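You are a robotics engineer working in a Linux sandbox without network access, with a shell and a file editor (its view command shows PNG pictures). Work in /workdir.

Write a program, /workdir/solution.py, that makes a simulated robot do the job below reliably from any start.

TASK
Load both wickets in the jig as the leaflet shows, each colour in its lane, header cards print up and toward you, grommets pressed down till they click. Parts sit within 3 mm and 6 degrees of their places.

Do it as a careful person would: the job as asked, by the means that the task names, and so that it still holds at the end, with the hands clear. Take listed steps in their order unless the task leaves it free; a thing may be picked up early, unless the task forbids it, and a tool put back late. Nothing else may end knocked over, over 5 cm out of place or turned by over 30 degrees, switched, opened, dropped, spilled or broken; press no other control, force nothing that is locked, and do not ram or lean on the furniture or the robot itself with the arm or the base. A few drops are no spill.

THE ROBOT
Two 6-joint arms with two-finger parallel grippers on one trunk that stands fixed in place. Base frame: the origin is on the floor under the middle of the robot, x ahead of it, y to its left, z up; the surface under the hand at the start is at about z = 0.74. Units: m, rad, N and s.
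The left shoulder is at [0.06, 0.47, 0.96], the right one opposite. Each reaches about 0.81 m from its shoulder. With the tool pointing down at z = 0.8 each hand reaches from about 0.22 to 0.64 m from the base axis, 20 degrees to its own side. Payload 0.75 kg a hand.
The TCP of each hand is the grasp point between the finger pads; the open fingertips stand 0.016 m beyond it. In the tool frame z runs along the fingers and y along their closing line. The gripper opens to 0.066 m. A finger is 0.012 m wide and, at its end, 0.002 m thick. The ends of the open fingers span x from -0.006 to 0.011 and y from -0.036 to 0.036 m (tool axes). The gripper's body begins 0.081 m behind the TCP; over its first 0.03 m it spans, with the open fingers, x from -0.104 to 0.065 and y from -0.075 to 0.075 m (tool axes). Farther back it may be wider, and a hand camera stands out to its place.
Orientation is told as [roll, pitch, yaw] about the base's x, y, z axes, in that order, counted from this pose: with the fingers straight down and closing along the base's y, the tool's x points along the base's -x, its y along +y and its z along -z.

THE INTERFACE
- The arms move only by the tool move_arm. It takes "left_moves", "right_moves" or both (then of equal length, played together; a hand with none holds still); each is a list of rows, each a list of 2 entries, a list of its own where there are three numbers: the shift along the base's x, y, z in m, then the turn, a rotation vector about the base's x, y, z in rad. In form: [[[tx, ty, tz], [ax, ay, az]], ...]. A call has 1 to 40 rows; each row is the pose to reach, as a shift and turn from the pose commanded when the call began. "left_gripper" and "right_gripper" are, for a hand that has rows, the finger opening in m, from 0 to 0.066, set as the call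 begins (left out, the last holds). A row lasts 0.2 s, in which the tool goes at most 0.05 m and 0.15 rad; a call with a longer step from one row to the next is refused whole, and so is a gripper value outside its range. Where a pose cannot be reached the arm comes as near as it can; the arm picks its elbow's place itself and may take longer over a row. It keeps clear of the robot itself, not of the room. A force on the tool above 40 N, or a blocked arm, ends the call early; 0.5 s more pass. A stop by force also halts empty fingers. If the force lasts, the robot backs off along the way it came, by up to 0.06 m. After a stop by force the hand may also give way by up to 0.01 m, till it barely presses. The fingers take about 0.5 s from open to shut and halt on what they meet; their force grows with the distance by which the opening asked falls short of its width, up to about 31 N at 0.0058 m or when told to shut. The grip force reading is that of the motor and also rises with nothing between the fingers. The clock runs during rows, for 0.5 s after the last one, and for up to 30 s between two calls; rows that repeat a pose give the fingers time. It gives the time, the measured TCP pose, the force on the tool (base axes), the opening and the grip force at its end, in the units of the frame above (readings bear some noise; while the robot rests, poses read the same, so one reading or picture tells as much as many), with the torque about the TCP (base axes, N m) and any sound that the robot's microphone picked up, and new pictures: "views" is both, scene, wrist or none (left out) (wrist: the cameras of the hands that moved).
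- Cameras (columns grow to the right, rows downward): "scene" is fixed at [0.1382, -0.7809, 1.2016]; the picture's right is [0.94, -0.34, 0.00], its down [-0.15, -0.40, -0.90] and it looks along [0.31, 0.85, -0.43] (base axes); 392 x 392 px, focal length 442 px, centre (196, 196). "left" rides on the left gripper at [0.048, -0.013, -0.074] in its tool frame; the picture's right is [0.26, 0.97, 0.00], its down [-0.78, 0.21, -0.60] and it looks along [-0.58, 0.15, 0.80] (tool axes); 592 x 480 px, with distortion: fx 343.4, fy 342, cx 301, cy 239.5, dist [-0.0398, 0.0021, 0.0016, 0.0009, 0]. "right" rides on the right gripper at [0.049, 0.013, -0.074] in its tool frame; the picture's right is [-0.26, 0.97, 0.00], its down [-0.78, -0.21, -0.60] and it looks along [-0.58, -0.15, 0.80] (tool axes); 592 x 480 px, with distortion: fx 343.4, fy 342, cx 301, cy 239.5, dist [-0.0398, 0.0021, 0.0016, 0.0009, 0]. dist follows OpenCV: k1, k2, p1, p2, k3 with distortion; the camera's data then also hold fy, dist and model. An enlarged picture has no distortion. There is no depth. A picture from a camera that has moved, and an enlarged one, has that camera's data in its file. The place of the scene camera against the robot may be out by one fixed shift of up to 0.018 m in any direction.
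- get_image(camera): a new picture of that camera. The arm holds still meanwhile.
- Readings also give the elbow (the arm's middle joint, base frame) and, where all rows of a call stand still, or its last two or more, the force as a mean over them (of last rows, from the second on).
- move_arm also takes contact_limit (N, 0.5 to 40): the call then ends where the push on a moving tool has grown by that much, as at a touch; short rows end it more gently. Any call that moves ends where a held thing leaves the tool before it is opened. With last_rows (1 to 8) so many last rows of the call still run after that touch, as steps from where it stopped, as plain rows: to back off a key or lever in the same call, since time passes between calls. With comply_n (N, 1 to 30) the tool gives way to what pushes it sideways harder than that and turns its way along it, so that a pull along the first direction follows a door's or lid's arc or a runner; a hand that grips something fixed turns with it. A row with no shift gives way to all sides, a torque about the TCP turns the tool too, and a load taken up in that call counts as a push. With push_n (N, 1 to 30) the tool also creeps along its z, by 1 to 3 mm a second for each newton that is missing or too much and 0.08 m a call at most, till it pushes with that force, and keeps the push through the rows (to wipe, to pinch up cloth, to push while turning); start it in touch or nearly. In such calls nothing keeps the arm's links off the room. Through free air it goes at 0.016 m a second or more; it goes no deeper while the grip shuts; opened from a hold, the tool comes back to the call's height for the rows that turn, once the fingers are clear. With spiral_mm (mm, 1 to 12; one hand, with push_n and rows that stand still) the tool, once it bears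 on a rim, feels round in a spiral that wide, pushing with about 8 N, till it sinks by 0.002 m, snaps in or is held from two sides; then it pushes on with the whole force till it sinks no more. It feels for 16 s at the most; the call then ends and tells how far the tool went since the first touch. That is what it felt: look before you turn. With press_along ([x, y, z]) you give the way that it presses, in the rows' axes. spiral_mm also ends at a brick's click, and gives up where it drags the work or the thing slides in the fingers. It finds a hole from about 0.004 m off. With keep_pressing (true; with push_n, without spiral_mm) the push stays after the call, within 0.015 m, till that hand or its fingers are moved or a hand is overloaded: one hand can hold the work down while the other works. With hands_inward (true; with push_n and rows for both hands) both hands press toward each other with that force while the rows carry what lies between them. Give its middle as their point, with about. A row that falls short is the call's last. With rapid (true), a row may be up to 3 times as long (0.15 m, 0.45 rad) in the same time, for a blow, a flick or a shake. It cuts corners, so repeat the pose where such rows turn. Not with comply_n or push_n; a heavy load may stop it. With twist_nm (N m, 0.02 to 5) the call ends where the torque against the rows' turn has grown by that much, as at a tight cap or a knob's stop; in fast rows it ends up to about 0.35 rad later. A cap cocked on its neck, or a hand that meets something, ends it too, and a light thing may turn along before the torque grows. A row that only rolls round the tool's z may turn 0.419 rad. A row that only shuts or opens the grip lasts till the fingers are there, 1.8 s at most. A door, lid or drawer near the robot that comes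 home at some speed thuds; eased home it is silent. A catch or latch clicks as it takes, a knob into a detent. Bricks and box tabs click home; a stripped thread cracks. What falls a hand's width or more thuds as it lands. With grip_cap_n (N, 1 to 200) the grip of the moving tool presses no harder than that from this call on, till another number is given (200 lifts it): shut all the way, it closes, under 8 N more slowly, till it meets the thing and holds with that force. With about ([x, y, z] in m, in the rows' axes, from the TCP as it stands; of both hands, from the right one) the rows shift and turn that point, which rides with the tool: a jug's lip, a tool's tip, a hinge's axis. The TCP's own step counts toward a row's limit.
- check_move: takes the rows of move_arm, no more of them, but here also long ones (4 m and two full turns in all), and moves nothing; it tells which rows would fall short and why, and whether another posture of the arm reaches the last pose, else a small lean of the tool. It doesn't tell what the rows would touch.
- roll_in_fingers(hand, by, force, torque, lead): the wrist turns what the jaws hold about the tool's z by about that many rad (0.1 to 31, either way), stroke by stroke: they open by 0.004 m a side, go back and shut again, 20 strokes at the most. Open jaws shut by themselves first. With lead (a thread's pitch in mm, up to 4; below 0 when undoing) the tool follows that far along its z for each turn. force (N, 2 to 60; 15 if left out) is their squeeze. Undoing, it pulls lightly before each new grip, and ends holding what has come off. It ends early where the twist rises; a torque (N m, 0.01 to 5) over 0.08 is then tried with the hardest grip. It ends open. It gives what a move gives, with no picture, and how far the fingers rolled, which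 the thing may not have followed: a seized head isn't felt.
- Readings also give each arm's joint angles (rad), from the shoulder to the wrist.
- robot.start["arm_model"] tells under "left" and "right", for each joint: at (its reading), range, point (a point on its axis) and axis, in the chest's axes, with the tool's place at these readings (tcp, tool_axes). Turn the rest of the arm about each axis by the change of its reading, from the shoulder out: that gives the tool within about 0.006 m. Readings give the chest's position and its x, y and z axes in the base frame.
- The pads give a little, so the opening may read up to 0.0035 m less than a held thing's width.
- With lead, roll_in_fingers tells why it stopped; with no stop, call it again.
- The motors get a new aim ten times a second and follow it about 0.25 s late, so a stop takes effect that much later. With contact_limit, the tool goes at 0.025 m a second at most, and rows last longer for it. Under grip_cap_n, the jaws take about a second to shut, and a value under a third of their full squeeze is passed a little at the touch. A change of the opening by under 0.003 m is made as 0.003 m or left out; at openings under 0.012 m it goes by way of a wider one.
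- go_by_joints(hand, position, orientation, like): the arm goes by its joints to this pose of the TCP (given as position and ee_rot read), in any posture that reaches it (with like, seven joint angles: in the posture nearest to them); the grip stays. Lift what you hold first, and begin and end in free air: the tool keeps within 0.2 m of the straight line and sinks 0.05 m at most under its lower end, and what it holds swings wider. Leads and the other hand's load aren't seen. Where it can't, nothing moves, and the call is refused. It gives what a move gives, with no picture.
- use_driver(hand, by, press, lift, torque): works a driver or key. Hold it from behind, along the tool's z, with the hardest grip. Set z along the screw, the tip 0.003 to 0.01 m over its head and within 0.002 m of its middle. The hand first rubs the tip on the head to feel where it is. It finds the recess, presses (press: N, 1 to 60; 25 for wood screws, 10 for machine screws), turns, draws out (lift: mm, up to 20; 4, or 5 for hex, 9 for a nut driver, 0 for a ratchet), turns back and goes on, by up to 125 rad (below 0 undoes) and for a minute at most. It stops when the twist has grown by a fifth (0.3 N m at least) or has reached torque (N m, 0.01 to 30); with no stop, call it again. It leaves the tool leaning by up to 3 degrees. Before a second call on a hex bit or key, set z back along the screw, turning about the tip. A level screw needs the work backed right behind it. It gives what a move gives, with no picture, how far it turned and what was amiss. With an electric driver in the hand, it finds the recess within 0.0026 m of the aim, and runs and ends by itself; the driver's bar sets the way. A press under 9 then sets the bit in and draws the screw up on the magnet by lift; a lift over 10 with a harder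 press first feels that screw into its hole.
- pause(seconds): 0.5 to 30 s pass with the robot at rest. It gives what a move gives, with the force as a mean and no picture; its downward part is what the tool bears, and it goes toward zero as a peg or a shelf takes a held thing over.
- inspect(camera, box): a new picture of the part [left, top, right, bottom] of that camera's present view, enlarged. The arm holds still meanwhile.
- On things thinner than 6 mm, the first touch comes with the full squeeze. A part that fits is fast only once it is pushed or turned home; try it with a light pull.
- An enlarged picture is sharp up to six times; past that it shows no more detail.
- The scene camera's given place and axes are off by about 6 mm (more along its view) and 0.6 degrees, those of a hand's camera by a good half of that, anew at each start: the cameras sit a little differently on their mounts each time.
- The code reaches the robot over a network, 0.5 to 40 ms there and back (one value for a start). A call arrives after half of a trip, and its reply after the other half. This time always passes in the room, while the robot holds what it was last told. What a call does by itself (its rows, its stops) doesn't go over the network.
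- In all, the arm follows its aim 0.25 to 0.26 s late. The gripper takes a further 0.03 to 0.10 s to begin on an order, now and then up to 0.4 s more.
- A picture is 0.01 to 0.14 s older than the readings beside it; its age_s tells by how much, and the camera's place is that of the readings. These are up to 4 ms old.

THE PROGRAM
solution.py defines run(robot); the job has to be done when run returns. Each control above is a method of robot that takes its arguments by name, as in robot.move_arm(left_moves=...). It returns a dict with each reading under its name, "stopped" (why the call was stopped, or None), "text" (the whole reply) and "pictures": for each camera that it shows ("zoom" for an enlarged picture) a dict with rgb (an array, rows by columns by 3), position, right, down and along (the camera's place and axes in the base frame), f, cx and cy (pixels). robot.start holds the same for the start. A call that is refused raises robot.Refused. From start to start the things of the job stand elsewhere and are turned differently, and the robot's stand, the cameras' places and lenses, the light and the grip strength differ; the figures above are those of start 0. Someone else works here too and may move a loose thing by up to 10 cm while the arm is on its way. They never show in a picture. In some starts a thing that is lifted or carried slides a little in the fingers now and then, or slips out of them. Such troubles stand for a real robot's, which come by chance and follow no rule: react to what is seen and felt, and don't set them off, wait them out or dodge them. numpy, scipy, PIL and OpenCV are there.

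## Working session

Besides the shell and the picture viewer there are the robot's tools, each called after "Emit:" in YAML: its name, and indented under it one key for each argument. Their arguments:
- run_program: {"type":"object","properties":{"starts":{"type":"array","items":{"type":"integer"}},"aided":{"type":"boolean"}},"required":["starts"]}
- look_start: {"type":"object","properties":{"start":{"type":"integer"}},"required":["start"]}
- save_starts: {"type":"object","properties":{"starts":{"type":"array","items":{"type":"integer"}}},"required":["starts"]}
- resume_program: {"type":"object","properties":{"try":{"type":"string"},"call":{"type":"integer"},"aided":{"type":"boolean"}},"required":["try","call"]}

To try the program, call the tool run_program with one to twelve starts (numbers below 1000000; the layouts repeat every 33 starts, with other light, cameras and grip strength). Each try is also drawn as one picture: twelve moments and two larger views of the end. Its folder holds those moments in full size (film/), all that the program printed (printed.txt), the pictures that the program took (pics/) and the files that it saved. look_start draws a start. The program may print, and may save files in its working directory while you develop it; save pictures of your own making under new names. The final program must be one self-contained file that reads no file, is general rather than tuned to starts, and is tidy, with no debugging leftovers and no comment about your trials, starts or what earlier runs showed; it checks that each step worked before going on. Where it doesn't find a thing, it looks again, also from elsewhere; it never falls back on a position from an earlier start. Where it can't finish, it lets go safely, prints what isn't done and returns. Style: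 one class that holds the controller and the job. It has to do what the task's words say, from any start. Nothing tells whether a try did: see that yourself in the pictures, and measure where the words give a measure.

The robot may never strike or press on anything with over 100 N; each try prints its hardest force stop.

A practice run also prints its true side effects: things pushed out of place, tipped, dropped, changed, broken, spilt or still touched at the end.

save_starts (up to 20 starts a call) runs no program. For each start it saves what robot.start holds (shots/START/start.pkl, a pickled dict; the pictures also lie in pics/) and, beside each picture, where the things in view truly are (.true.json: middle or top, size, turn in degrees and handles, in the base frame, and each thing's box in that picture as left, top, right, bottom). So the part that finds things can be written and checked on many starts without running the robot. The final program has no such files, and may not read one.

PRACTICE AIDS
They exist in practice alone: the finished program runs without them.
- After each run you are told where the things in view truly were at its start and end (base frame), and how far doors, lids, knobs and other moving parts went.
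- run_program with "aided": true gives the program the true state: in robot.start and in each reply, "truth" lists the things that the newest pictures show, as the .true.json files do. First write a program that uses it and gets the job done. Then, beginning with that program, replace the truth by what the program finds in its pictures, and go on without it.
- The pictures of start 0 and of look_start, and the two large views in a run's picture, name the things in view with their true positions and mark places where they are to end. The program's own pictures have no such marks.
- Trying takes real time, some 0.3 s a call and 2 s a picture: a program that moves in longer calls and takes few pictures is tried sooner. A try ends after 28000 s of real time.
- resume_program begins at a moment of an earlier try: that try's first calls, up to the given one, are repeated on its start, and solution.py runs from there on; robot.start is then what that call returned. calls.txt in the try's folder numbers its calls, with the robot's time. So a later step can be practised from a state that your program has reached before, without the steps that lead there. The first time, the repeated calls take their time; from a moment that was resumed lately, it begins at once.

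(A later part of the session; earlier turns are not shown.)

```bash
cd /workdir && wc -l dev/core.py && sed -n 1,520p dev/core.py
```

```text
1888 dev/core.py
"""Loads two wire wickets in the jig: wickets, backing cards, bag wads, header cards, grommets.

Each arm first calibrates itself against the jig with its hand camera. From then on all poses are
in the jig's frame: the origin lies on the table under the middle between the two slots, x points
away from the robot and z up. Things are found by colour, measured by fitting their edges, and
measured again in the fingers before they are set in.
"""
from contextlib import suppress
from itertools import product
from types import SimpleNamespace as Record

import cv2
import numpy as np
from scipy.optimize import least_squares
from scipy.spatial.transform import Rotation

SIDES = ("left", "right")

# ---- The robot (m, rad) ----
UPPER_ARM, FOREARM, HAND, JOINT_AXES = (0.05955, 0.0, 0.3), 0.3, 0.1998, (2, 1, 1, 2, 1, 2)
# How far a joint's command must lead its reading against its load and its friction, at lift angles 0 and 1.
SAG = np.array([[0, -13.5, -5.5, 0, -1.5, 0], [0, -27.5, -5.5, 0, -1.5, 0]]) * 1e-3
PLAY = np.array([[1.3, 10, 2, 1.2, 0.3, 1.2], [1.3, 16, 2, 1.2, 0.3, 1.2]]) * 1e-3
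STIFFNESS = np.array([43, 265, 227, 10, 37, 10])  # N m per rad
DOWN = np.diag([-1.0, 1.0, -1.0, 1.0])  # the tool pointing down and facing along x
TIP = np.array([0.0036, 0.0, 0.0151])  # midway between the fingertips, in the tool frame
EYE = np.array([0.048, 0.0, -0.074])  # about where a hand's camera is
OPEN, TRUNK_FRONT, MOST_BEND, MOST_LEAN = 0.066, 0.15, 2.35, 0.92
# A finger's cross-sections from the tip up: z, x range, and y range beyond half the opening.
FINGER = np.array([[0.0151, -0.0013, 0.0085, 0.0, 0.0019],
                   [-0.0399, -0.0207, 0.0196, 0.0051, 0.0254],
                   [-0.0520, -0.0270, 0.0290, 0.0065, 0.0280],
                   [-0.0810, -0.0270, 0.0270, 0.0080, 0.0280]])

# ---- The things of the job (m); a flat part's origin lies under the middle between its holes ----
TABLE_Z, JIG_TOP, REST_TOP, SLOT_FLOOR, LANE_Y, LEG_Y = 0.74, 0.026, 0.014, 0.005, 0.052, 0.016
LEG_RADIUS, HOLE_RADIUS, BORE_RADIUS = 0.002, 0.003, 0.0021
CHAMFER, SQUASH = 0.001, 0.0046  # of a grommet: its rims, and the share by which a newton of grip flattens it
LEAFLET_SLOPE = np.radians(63)
RIBS = ((-0.116, -0.102), (0.004, 0.018), (0.088, 0.124))  # along a card rest
BOXES = {
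    "pedestal": ((-0.200, -0.800, 0), (0.190, 0.800, 0.105)),  # the robot's own, which the hands must keep off
    "jig": ((-0.195, -0.100, 0), (0.045, 0.100, JIG_TOP)),
    "leaflet": ((0, -0.210, 0), (0.200, 0.210, 0.265)),
    "holder": ((-0.022, -0.032, 0), (0.022, 0.032, 0.026)),
    "rest": ((-0.130, -0.018, 0), (0.130, 0.018, 0.003)),
    "wicket": ((-0.002, -0.018, 0), (0.002, 0.018, 0.082)),
    "backing": ((-0.170, -0.028, 0), (0.016, 0.028, 0.004)),
    "blue": ((-0.170, -0.028, 0), (0.016, 0.028, 0.014)),
    "pink": ((-0.170, -0.028, 0), (0.016, 0.028, 0.014)),
    "header": ((-0.026, -0.028, 0), (0.016, 0.028, 0.004)),
    "grommet": ((-0.007, -0.007, 0), (0.007, 0.007, 0.012)),
}
BOXES = {kind: np.array(box, float) for kind, box in BOXES.items()}
SQUEEZE = {"backing": 12, "header": 12, "grommet": 9}  # N; cards and rubber are held gently
# How far a held part may have moved along and about the tool's axes, or a twisted wicket along and about its own.
STEADY, SLID = (0.002, 0.0007, 0.002, 0.015, 0.04, 0.015), (0.004, 0.001, 0.005, 0.03, 0.15, 0.1)
TWISTED = (0.0007, 0.0004, 0.0007, 0.008, 0.015, 0.15)
# What it costs, against an awkward hold, to put a part down on its way, and to brush against what is loaded.
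DETOUR, LAST_RESORT = 2.0, 100.0
COUNTS = {"blue": 2, "pink": 2, "backing": 2, "header": 2, "holder": 2, "grommet": 4, "wicket": 2}
TABLE = np.array([[-0.42, -0.72], [0.32, 0.66]])  # where things are looked for
BEHIND_JIG = np.array([[0.06, -0.25], [0.32, 0.25]])  # where the leaflet's foot is looked for
WADS, CARDS = ("blue", "pink"), ("backing", "header")
FLAT = WADS + CARDS
LABEL = np.array([[0.024, -0.026, JIG_TOP], [0.041, 0.026, JIG_TOP]])  # about a lane's middle
SLOT = np.array([[-0.00275, -0.0184, JIG_TOP], [0.00275, 0.0184, JIG_TOP]])
# Colours against the table's: log red/green, log blue/green, least log brightness.
COLOURS = {"jig": (0.25, -0.30, -0.9), "holder": (0.30, -0.28, -0.9), "rest": (0.28, -0.23, -0.9),
           "backing": (0.33, -0.38, -0.9), "blue": (-0.31, 0.28, -0.7), "pink": (0.35, 0.15, -0.6),
           "header": (0.06, 0.04, 0.2), "leaflet": (0.06, 0.04, 0.05), "grommet": (0.92, -0.03, -1.9)}

# ---- Where the cameras look; y and yaw count toward the arm's own side ----
# For the calibration: x and y on the jig, the distance, and the hand's yaw and lean in degrees.
JIG_VIEWS = ((-0.06, 0, 0.30, -30, -10), (-0.04, 0, 0.26, -70, 0), (-0.03, 0.03, 0.24, -20, 20),
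             (-0.02, 0.02, 0.22, 25, 0), (-0.06, 0.03, 0.27, 70, -15), (-0.05, 0, 0.26, 140, -35),
             (-0.01, -0.02, 0.22, -50, 25), (0, 0.04, 0.21, 0, -5), (-0.05, 0, 0.32, 10, 10),
             (-0.05, 0, 0.30, -50, -20), (-0.05, 0.05, 0.28, 45, -20))
# For the survey: x and y in the robot's base frame.
TABLE_VIEWS = ((0.33, 0.04), (0.56, 0.04), (0.57, 0.24), (0.33, 0.26), (0.33, 0.47), (0.54, 0.44))


def frame(shift=(0, 0, 0), turn=(0, 0, 0)):
    """Pose matrices from shifts and rotation vectors."""
    shift, turn = np.broadcast_arrays(np.asarray(shift, float), np.asarray(turn, float))
    pose = np.zeros(shift.shape[:-1] + (4, 4))
    rotation = Rotation.from_rotvec(np.array(turn).reshape(-1, 3)).as_matrix()
    pose[..., :3, :3] = rotation.reshape(shift.shape + (3,))
    pose[..., :3, 3] = shift
    pose[..., 3, 3] = 1
    return pose


def spin(axis, angle):
    """Pose matrices that turn about one coordinate axis."""
    pose = np.tile(np.eye(4), np.shape(angle) + (1, 1))
    i, j = (axis + 1) % 3, (axis + 2) % 3
    pose[..., i, i] = pose[..., j, j] = np.cos(angle)
    pose[..., j, i] = np.sin(angle)
    pose[..., i, j] = -pose[..., j, i]
    return pose


def twist(pose):
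    """Shifts and rotation vectors of pose matrices, six numbers each."""
    turn = Rotation.from_matrix(pose[..., :3, :3].reshape(-1, 3, 3)).as_rotvec()
    return np.concatenate([pose[..., :3, 3], turn.reshape(pose.shape[:-2] + (3,))], -1)


def inverse(pose):
    result = np.array(pose)
    result[..., :3, :3] = np.swapaxes(pose[..., :3, :3], -1, -2)
    result[..., :3, 3] = -np.einsum("...ij,...j->...i", result[..., :3, :3], pose[..., :3, 3])
    return result


def apply(pose, points):
    """Carries one point, or a list of points, by one pose or by many."""
    points = np.asarray(points, pose.dtype)
    if points.ndim == 1:
        return pose[..., :3, :3] @ points + pose[..., :3, 3]
    return points @ np.swapaxes(pose[..., :3, :3], -1, -2) + pose[..., None, :3, 3]


def raised(pose, height):
    return frame((0, 0, height)) @ pose


def length(vectors):
    return np.linalg.norm(vectors, axis=-1)


def heading(pose):
    return np.arctan2(pose[..., 1, 0], pose[..., 0, 0])


def wrap(angle):
    return (angle + np.pi) % (2 * np.pi) - np.pi


def grid(*axes):
    """All combinations of the given values, one per row."""
    return np.stack(np.meshgrid(*axes, indexing="ij"), -1).reshape(-1, len(axes))


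def corners(box):
    return grid(*np.transpose(box))


def middle_of(kind, pose):
    return apply(pose, BOXES[kind].mean(0))


def grounded(kind, pose):
    """A part's pose shifted till its middle is over the origin and it touches the ground."""
    points = apply(pose, corners(BOXES[kind]))
    return frame(-np.append(points.mean(0)[:2], points[:, 2].min())) @ pose


def seats(kind):
    """The ways in which a part can rest on a level top, the steadiest first."""
    tilts = {"wicket": (np.pi / 2, 0), "grommet": (0, np.pi / 2)}.get(kind, [0])
    return [grounded(kind, spin(1, tilt)) for tilt in tilts]


def levelled(kind, pose):
    """A flat part's pose once its high side has come down."""
    points = apply(pose, corners(BOXES[kind]))
    return frame(np.append(points.mean(0)[:2], points[:, 2].min()), (0, 0, heading(pose))) @ seats(kind)[0]


def planes(points):
    """The six outward planes of a block whose eight corners are ordered as by corners()."""
    block, result = points.reshape(2, 2, 2, 3), []
    for axis, end in product(range(3), range(2)):
        face = block.take(end, axis).reshape(4, 3)
        normal = np.cross(face[3] - face[0], face[2] - face[1])
        normal *= np.sign(normal @ (face.mean(0) - points.mean(0))) / length(normal)
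        result.append(np.append(normal, -(face @ normal).max()))
    return np.array(result)


def blocks(kind):
    """The corners of the convex blocks that make up a thing."""
    points = corners(BOXES[kind])
    if kind == "leaflet":
        points[:4, 0] = points[:4, 2] / np.tan(LEAFLET_SLOPE)
    if kind == "rest":
        return [points] + [grid(rib, BOXES[kind][:, 1], (0, REST_TOP)) for rib in RIBS]
    if kind == "wicket":
        return [points * (1, LEG_RADIUS / points[-1, 1], 1) + (0, y, 0) for y in (LEG_Y, -LEG_Y)]
    return [points]


def solids_of(things):
    """The planes of all blocks of these things."""
    solids = [planes(apply(thing.pose, block)) for thing in things for block in blocks(thing.kind)]
    return np.array(solids).reshape(-1, 6, 4)


def finger_blocks(opening):
    """The corners of the blocks that make up both fingers, in the tool frame."""
    return np.array([[(cut[1 + i], side * (opening / 2 + cut[3 + j]), cut[0])
                      for i, j, cut in product(range(2), range(2), FINGER[n:n + 2])]
                     for n, side in product(range(len(FINGER) - 1), (1, -1))])


def hidden(eye, points, solids):
    """Which points lie behind any of the solids, as seen from the eye."""
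    if not len(solids):
        return np.zeros(len(points), bool)
    height = solids[..., :3] @ eye + solids[..., 3]
    rate = np.einsum("spk,nk->nsp", solids[..., :3], points - eye)
    crossing = -height / np.where(abs(rate) < 1e-12, 1e-12, rate)
    enter = np.where(rate < 0, crossing, 0).max(-1)
    leave = np.where(rate >= 0, crossing, 0.99).min(-1)
    return (enter < leave).any(-1)


def ground(spots, solids):
    """The height of the table, or of the highest solid, at each spot."""
    heights = np.zeros(spots.shape[:-1])
    for solid in solids:
        up = solid[:, 2] > -1e-9
        slopes = np.where(up, np.maximum(solid[:, 2], 1e-9), solid[:, 2])
        levels = -(spots[..., :2] @ solid[:, :2].T + solid[:, 3]) / slopes
        top, bottom = levels[..., up].min(-1), levels[..., ~up].max(-1)
        heights = np.where(top > bottom, np.maximum(heights, top), heights)
    return heights


def ring(centre, radius, count=16):
    """A level circle as a list of short segments."""
    angle = np.linspace(0, 2 * np.pi, count + 1)
    radius *= 1 + (np.pi / count) ** 2 / 2  # the segments' middles lie on the circle
    points = np.add(centre, radius * np.stack([np.cos(angle), np.sin(angle), 0 * angle], -1))
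    return list(zip(points, points[1:]))


def rod_sides(start, end, radius, eye):
    """The two outlines of a cylinder as seen from the eye."""
    start, end = np.array(start, float), np.array(end, float)
    across = np.cross(end - start, eye - start)
    across *= radius / (length(across) + 1e-12)
    return [(start + across, end + across), (start - across, end - across)]


def box_edges(box, eye):
    """The edges of a box that the eye can see; a box without height gives its four sides."""
    facing = np.array([eye < box[0], eye > box[1]])
    edges = []
    for axis, i, j in product(range(3), range(2), range(2)):
        u, v = (axis + 1) % 3, (axis + 2) % 3
        if box[1, axis] > box[0, axis] and (facing[i, u] or facing[j, v]):
            edge = box.copy()
            edge[:, u], edge[:, v] = box[i, u], box[j, v]
            edges.append(edge)
    return list(np.unique(edges, axis=0)) if edges else []


def outline(kind, eye):
    """The segments that a thing shows to the eye, in the thing's frame."""
    if kind == "fingers":
        return [block[[a, b]] for block in finger_blocks(OPEN)[:2] for a, b in ((0, 1), (0, 4), (6, 7))]
    if kind == "leaflet":
        return [blocks(kind)[0][[a, b]] for a, b in ((0, 1), (0, 2), (2, 3))]
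    top = BOXES[kind][1, 2]
    if kind == "wicket":
        legs = [((0, y, 0.004), (0, y, top - LEG_RADIUS)) for y in (LEG_Y, -LEG_Y)]
        edges = rod_sides((0, -0.013, LEG_RADIUS), (0, 0.013, LEG_RADIUS), LEG_RADIUS, eye)
        for foot, head in legs:
            sides = rod_sides(foot, head, LEG_RADIUS, eye)
            across = sides[0][1] - head
            up = np.cross(eye - head, across) / length(eye - head)
            up *= np.sign(up[2])
            arc = [head + np.cos(a) * across + np.sin(a) * up for a in np.linspace(0, np.pi, 7)]
            bend = [(0, foot[1], LEG_RADIUS) + np.cos(a) * across * np.sign(across[1] * foot[1]) - np.sin(a) * up
                    for a in np.linspace(0, np.pi / 2, 5)]
            edges += sides + list(zip(arc, arc[1:])) + list(zip(bend, bend[1:]))
        return edges
    if kind == "grommet":
        radius = BOXES[kind][1, 0]
        face, rim, far_rim = abs(top * (eye[2] < top / 2) - np.array([top, top - CHAMFER, CHAMFER]))
        edges = rod_sides((0, 0, rim), (0, 0, far_rim), radius, eye) + ring((0, 0, rim), radius, 24)
        edges += [edge for edge in ring((0, 0, far_rim), radius, 24) if (edge[0] + edge[1])[:2] @ eye[:2] > 0]
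        if not 0 < eye[2] < top:
            edges += ring((0, 0, face), radius - CHAMFER, 12) + ring((0, 0, face), BORE_RADIUS, 12)
        return edges
    edges = box_edges(BOXES[kind], eye)
    if kind in FLAT:
        edges += ring((0, LEG_Y, top), HOLE_RADIUS) + ring((0, -LEG_Y, top), HOLE_RADIUS)
    if kind == "jig":
        for y in (LANE_Y, -LANE_Y):
            edges += box_edges(LABEL + (0, y, 0), eye)
            far = -np.sign(eye[0]) * SLOT[1, 0]  # a slot's far side shows two edges, so it is left out
            edges += [edge for edge in box_edges(SLOT + (0, y, 0), eye) if not (edge[:, 0] == far).all()]
    return edges


def project(view, points):
    """Pixels of points that are given in the camera's frame."""
    return points[..., :2] / np.maximum(points[..., 2:], 1e-3) * view.focal + view.centre


def silhouette(view, camera, solids):
    """Which pixels of a view show any of the solids; camera is the camera's pose in their frame."""
    rows, columns = view.image.shape[:2]
    pixels = grid(np.arange(1.5, rows, 4), np.arange(1.5, columns, 4))[:, ::-1]
    rays = np.column_stack([(pixels - view.centre) / view.focal, np.ones(len(pixels))])
    covered = hidden(camera[:3, 3], apply(camera, rays), solids)
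    return cv2.resize(covered.reshape(rows // 4, -1).astype(np.float32), (columns, rows)) > 0.5


def sample(image, pixels):
    """Interpolated values of an image; zero outside it."""
    flat = np.ascontiguousarray(pixels, np.float32).reshape(-1, pixels.shape[-2], 2)
    return cv2.remap(image, flat, None, cv2.INTER_LINEAR).reshape(pixels.shape[:-1] + image.shape[2:])


def values_at(view, image, points):
    """The values of an image that is laid out like a view, where the view shows these points."""
    return sample(image, project(view, apply(inverse(view.camera), points))[None])[0]


class Trouble(Exception):
    """A step didn't work."""


class WicketLoader:
    """The controller and the job."""

    def __init__(self, robot):
        self.robot = robot
        # A fit or a plan that has nothing to go on ends in one of the last three.
        self.failures = (Trouble, robot.Refused, ValueError, IndexError, cv2.error)
        self.random = np.random.default_rng(0)
        self.arms = [self.describe_arm(side, robot.start) for side in SIDES]
        self.things, self.lanes, self.places = [], [], []
        self.active, self.last_seen, self.snaps = self.arms[0], np.zeros(3), 0
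        self.patience = 70  # how many more patches of the table may be searched
        self.read(robot.start)

    # ---------------------------------------------------------------- kinematics

    @staticmethod
    def describe_arm(side, start):
        """What is known of an arm before its calibration."""
        model, picture = start["arm_model"][side], start["pictures"][side]
        joints = [0, 1, 3, 4, 5, 6]
        mirror = -1 if side == "left" else 1
        tool = frame(start[side + "_position"], Rotation.from_euler("xyz", start[side + "_ee_rot"]).as_rotvec())
        axes = Rotation.from_matrix(np.transpose([picture[key] for key in ("right", "down", "along")]))
        mount = inverse(tool @ DOWN) @ frame(picture["position"], axes.as_rotvec())
        centre = np.array([picture["cx"], picture["cy"]]) - 0.5
        lens = np.array([[picture["f"], 0, centre[0]], [0, picture["fy"], centre[1]], [0, 0, 1]])
        ideal = np.array([[picture["f"], 0, centre[0]], [0, picture["f"], centre[1]], [0, 0, 1]])
        rectify = cv2.initUndistortRectifyMap(lens, np.array(picture["dist"], float), None, ideal,
                                              picture["rgb"].shape[1::-1], cv2.CV_32FC1)
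        return Record(side=side, outward=-mirror, joints=joints, signs=np.array([mirror, 1, 1, mirror, 1, mirror]),
                      limits=np.array(model["range"])[joints],
                      shoulder=np.add(model["point"][1], start["chest position"]),
                      base=frame((0, 0, -TABLE_Z)), offsets=np.zeros(6), mount=mount, given_mount=mount,
                      focal=picture["f"], centre=centre, rectify=rectify, table_colour=None,
                      command=None, ways=np.zeros(6), held=None, grip=None, width=0.0, sightings=[], shunned=[])

    @staticmethod
    def links(arm, q):
        """The frames of the six joints and of the tool in the base frame."""
        steps = [arm.shoulder, (0, 0, 0), UPPER_ARM, (0, 0, FOREARM), (0, 0, 0), (0, 0, 0)]
        pose, result = np.eye(4), []
        for joint, (step, axis) in enumerate(zip(steps, JOINT_AXES)):
            turn = spin(axis, q[..., joint])
            turn[..., :3, 3] = step
            pose = pose @ turn
            result.append(pose)
        return result + [pose @ frame((0, 0, HAND))]

    def jacobian(self, arm, q, point=(0, 0, 0)):
        """How a point of the tool shifts and the tool turns with each joint, in the base frame."""
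        *links, tool = self.links(arm, q)
        axes = np.array([link[:3, axis] for link, axis in zip(links, JOINT_AXES)])
        levers = apply(tool, point) - np.array([link[:3, 3] for link in links])
        return np.vstack([np.cross(axes, levers).T, axes.T])

    def tool(self, arm, q=None):
        """The tool's true pose at these joint readings, or at the present ones."""
        return arm.base @ self.links(arm, (arm.q if q is None else q) + arm.offsets)[-1]

    @staticmethod
    def joints_for(arm, poses):
        """Joint readings that give these true tool poses, and the room (rad) left to the arm's limits."""
        poses = inverse(arm.base) @ poses
        x, y, z = np.moveaxis(poses[..., :3, 3] - HAND * poses[..., :3, 2] - arm.shoulder, -1, 0)
        upper, crank = length(UPPER_ARM), np.arctan2(UPPER_ARM[0], UPPER_ARM[2])
        cosine = (x * x + y * y + z * z - upper ** 2 - FOREARM ** 2) / (2 * upper * FOREARM)
        bend = np.arccos(np.clip(cosine, -1, np.cos(0.2)))
        swing = np.arctan2(y, x)
        lift = np.arctan2(np.hypot(x, y), z) - np.arctan2(FOREARM * np.sin(bend), upper + FOREARM * np.cos(bend))
        wrist = spin(1, -lift - bend) @ spin(2, -swing) @ poses
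        q = np.stack([swing, lift - crank, bend + crank, np.arctan2(wrist[..., 1, 2], wrist[..., 0, 2]),
                      np.arccos(np.clip(wrist[..., 2, 2], -1, 1)), np.arctan2(wrist[..., 2, 1], -wrist[..., 2, 0])], -1)
        q = q - arm.offsets
        room = np.minimum(q - arm.limits[:, 0], arm.limits[:, 1] - q).min(-1)
        room = np.minimum.reduce([room, np.cos(0.2) - cosine + 0.02, q[..., 4] - 0.25, 1.9 - abs(q[..., 3]),
                                  MOST_BEND - q[..., 2], 3 * (x + arm.shoulder[0] - TRUNK_FRONT)])
        return np.clip(q, arm.limits[:, 0] + 0.02, arm.limits[:, 1] - 0.02), room - 0.02

    def read(self, reply):
        """Takes over the readings of a reply; the joint and tool readings are weighed together."""
        self.reply = reply
        self.snaps += any(sound in str(reply.get("heard")) for sound in ("snap", "click"))
        weights = np.repeat([1 / 0.00013, 1 / 0.0006], 3)
        for arm in self.arms:
            q = np.array(reply[arm.side + "_joint angles"])[arm.joints] * arm.signs
            tool, jacobian = self.links(arm, q)[-1], self.jacobian(arm, q) * weights[:, None]
            turn = Rotation.from_euler("xyz", reply[arm.side + "_ee_rot"]).as_matrix() @ (DOWN @ inverse(tool))[:3, :3]
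            error = np.append(reply[arm.side + "_position"] - tool[:3, 3], Rotation.from_matrix(turn).as_rotvec())
            information = jacobian.T @ jacobian + np.eye(6) / 0.0006 ** 2
            arm.q = q + np.linalg.solve(information, jacobian.T @ (error * weights))
            arm.opening = reply[arm.side + "_gripper_width"]
            if arm.held:
                arm.held.pose = self.tool(arm) @ arm.grip
        return reply

    # ---------------------------------------------------------------- motion

    @staticmethod
    def lead(q, ways):
        """How far the command must be ahead of joints that move these ways."""
        sag, play = (table[0] + np.clip(q[1], -0.3, 1.2) * (table[1] - table[0]) for table in (SAG, PLAY))
        return sag + ways * play

    def anchor(self, arm):
        """Makes the commanded pose known by commanding the present one outright."""
        command = arm.q + self.lead(arm.q, 0)
        pose = self.links(arm, command)[-1]
        arm.command, arm.ways = arm.q, np.zeros(6)
        with suppress(self.robot.Refused):
            self.read(self.robot.go_by_joints(
                hand=arm.side, position=pose[:3, 3].tolist(),
                orientation=Rotation.from_matrix((pose @ DOWN)[:3, :3]).as_euler("xyz").tolist(),
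                like=list(self.reply[arm.side + "_joint angles"])))
            arm.command = command

    def follow(self, arm, waypoints, stride=0.04, opening=None, **options):
        """Commands the joint waypoints in turn, at most stride m a row."""
        rows, last = [], arm.command
        for waypoint in waypoints:
            poses = self.links(arm, np.linspace(last, waypoint, 9))[-1]
            steps = twist(inverse(poses[:-1]) @ poses[1:])
            count = 8 * max(length(steps[:, :3]).max() / stride, length(steps[:, 3:]).max() / (3.2 * stride))
            rows += list(np.linspace(last, waypoint, max(1, int(np.ceil(count))) + 1)[1:])
            last = waypoint
        if opening is not None:
            options[arm.side + "_gripper"] = float(opening)
        while rows:
            start = self.links(arm, arm.command)[-1]
            poses = self.links(arm, np.array(rows[:40]))[-1]
            turns = twist(poses @ inverse(start))[:, 3:]
            count = int(np.argmax(np.append(length(turns) > 2.6, True)))
            moves = np.stack([poses[:, :3, 3] - start[:3, 3], turns], 1)[:count].tolist()
            self.read(self.robot.move_arm(**{arm.side + "_moves": moves}, **options))
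            arm.command, rows = rows[count - 1], rows[count:]
            if self.reply["stopped"]:
                reason = self.reply["stopped"]
                if arm.held and "left the tool" in reason:
                    self.lose(arm)
                self.anchor(arm)
                raise Trouble(f"the {arm.side} arm was stopped: {reason}")

    def commands(self, arm, path, extra=0.0):
        """The commands that take the joints from where they are through these readings."""
        commands = []
        for last, q in zip([arm.q, *path], path):
            arm.ways = np.where(abs(q - last) > 0.0003, np.sign(q - last), arm.ways)
            commands += [stop + self.lead(stop, arm.ways) + extra for stop in ((q,) if commands else (last, q))]
        return commands

    def glide(self, arm, pose, stride=0.008, opening=None):
        """Moves the tool straight to a pose. What the command leads by beyond the rule is kept up."""
        start = self.tool(arm)
        step = twist(inverse(start) @ pose)
        count = int(max(length(step[:3]), length(step[3:]) / 5) / stride) + 1
        shares = np.arange(1, count + 1)[:, None] / count
        path = self.joints_for(arm, start @ frame(shares * step[:3], shares * step[3:]))[0]
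        commands = self.commands(arm, path, np.clip(arm.command - arm.q - self.lead(arm.q, arm.ways), -0.012, 0.012))
        self.follow(arm, commands + commands[-1:] * 2, opening=opening)

    def rise(self, arm, height, stride=0.008, opening=None):
        """Moves the tool straight up, or down."""
        self.glide(arm, raised(self.tool(arm), height), stride, opening)

    def nod(self, arm, height):
        """Lifts or lowers the tool by the shoulder alone, whose friction then can't throw it off sideways."""
        before, step = self.lead(arm.q, arm.ways), np.zeros(6)
        step[1] = height / self.jacobian(arm, arm.q)[2, 1]
        arm.ways[1] = np.sign(step[1])
        self.follow(arm, [arm.command + step + self.lead(arm.q, arm.ways) - before] * 2, 0.008)

    def miss(self, arm, pose, point):
        """The shift of a point that rides with the tool, and the turn, still needed to reach a tool pose."""
        tool = self.tool(arm)
        return np.append(apply(pose, point) - apply(tool, point), twist(pose @ inverse(tool))[3:])

    def settle(self, arm, pose, point=TIP):
        """Brings the tool to within a few millimetres of a pose in free air."""
        for attempt in range(7):
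            miss = self.miss(arm, pose, point)
            if length(miss[:3]) < 0.0025 + 0.0003 * attempt and length(miss[3:]) < 0.02:
                return
            if attempt == 3:
                self.anchor(arm)
            self.glide(arm, pose)
        raise Trouble(f"the {arm.side} arm stays off its aim")

    def correction(self, arm, pose, point):
        """A step of the joints with little friction against a point's level miss, at the price of a slight lean."""
        light, weights, step = [0, 3, 4, 5], np.array([1, 1, 0, 0.02, 0.02, 0.1]), np.zeros(6)
        miss = self.miss(arm, pose, point).reshape(2, 3) @ arm.base[:3, :3]
        jacobian = self.jacobian(arm, arm.q, point)[:, light]
```

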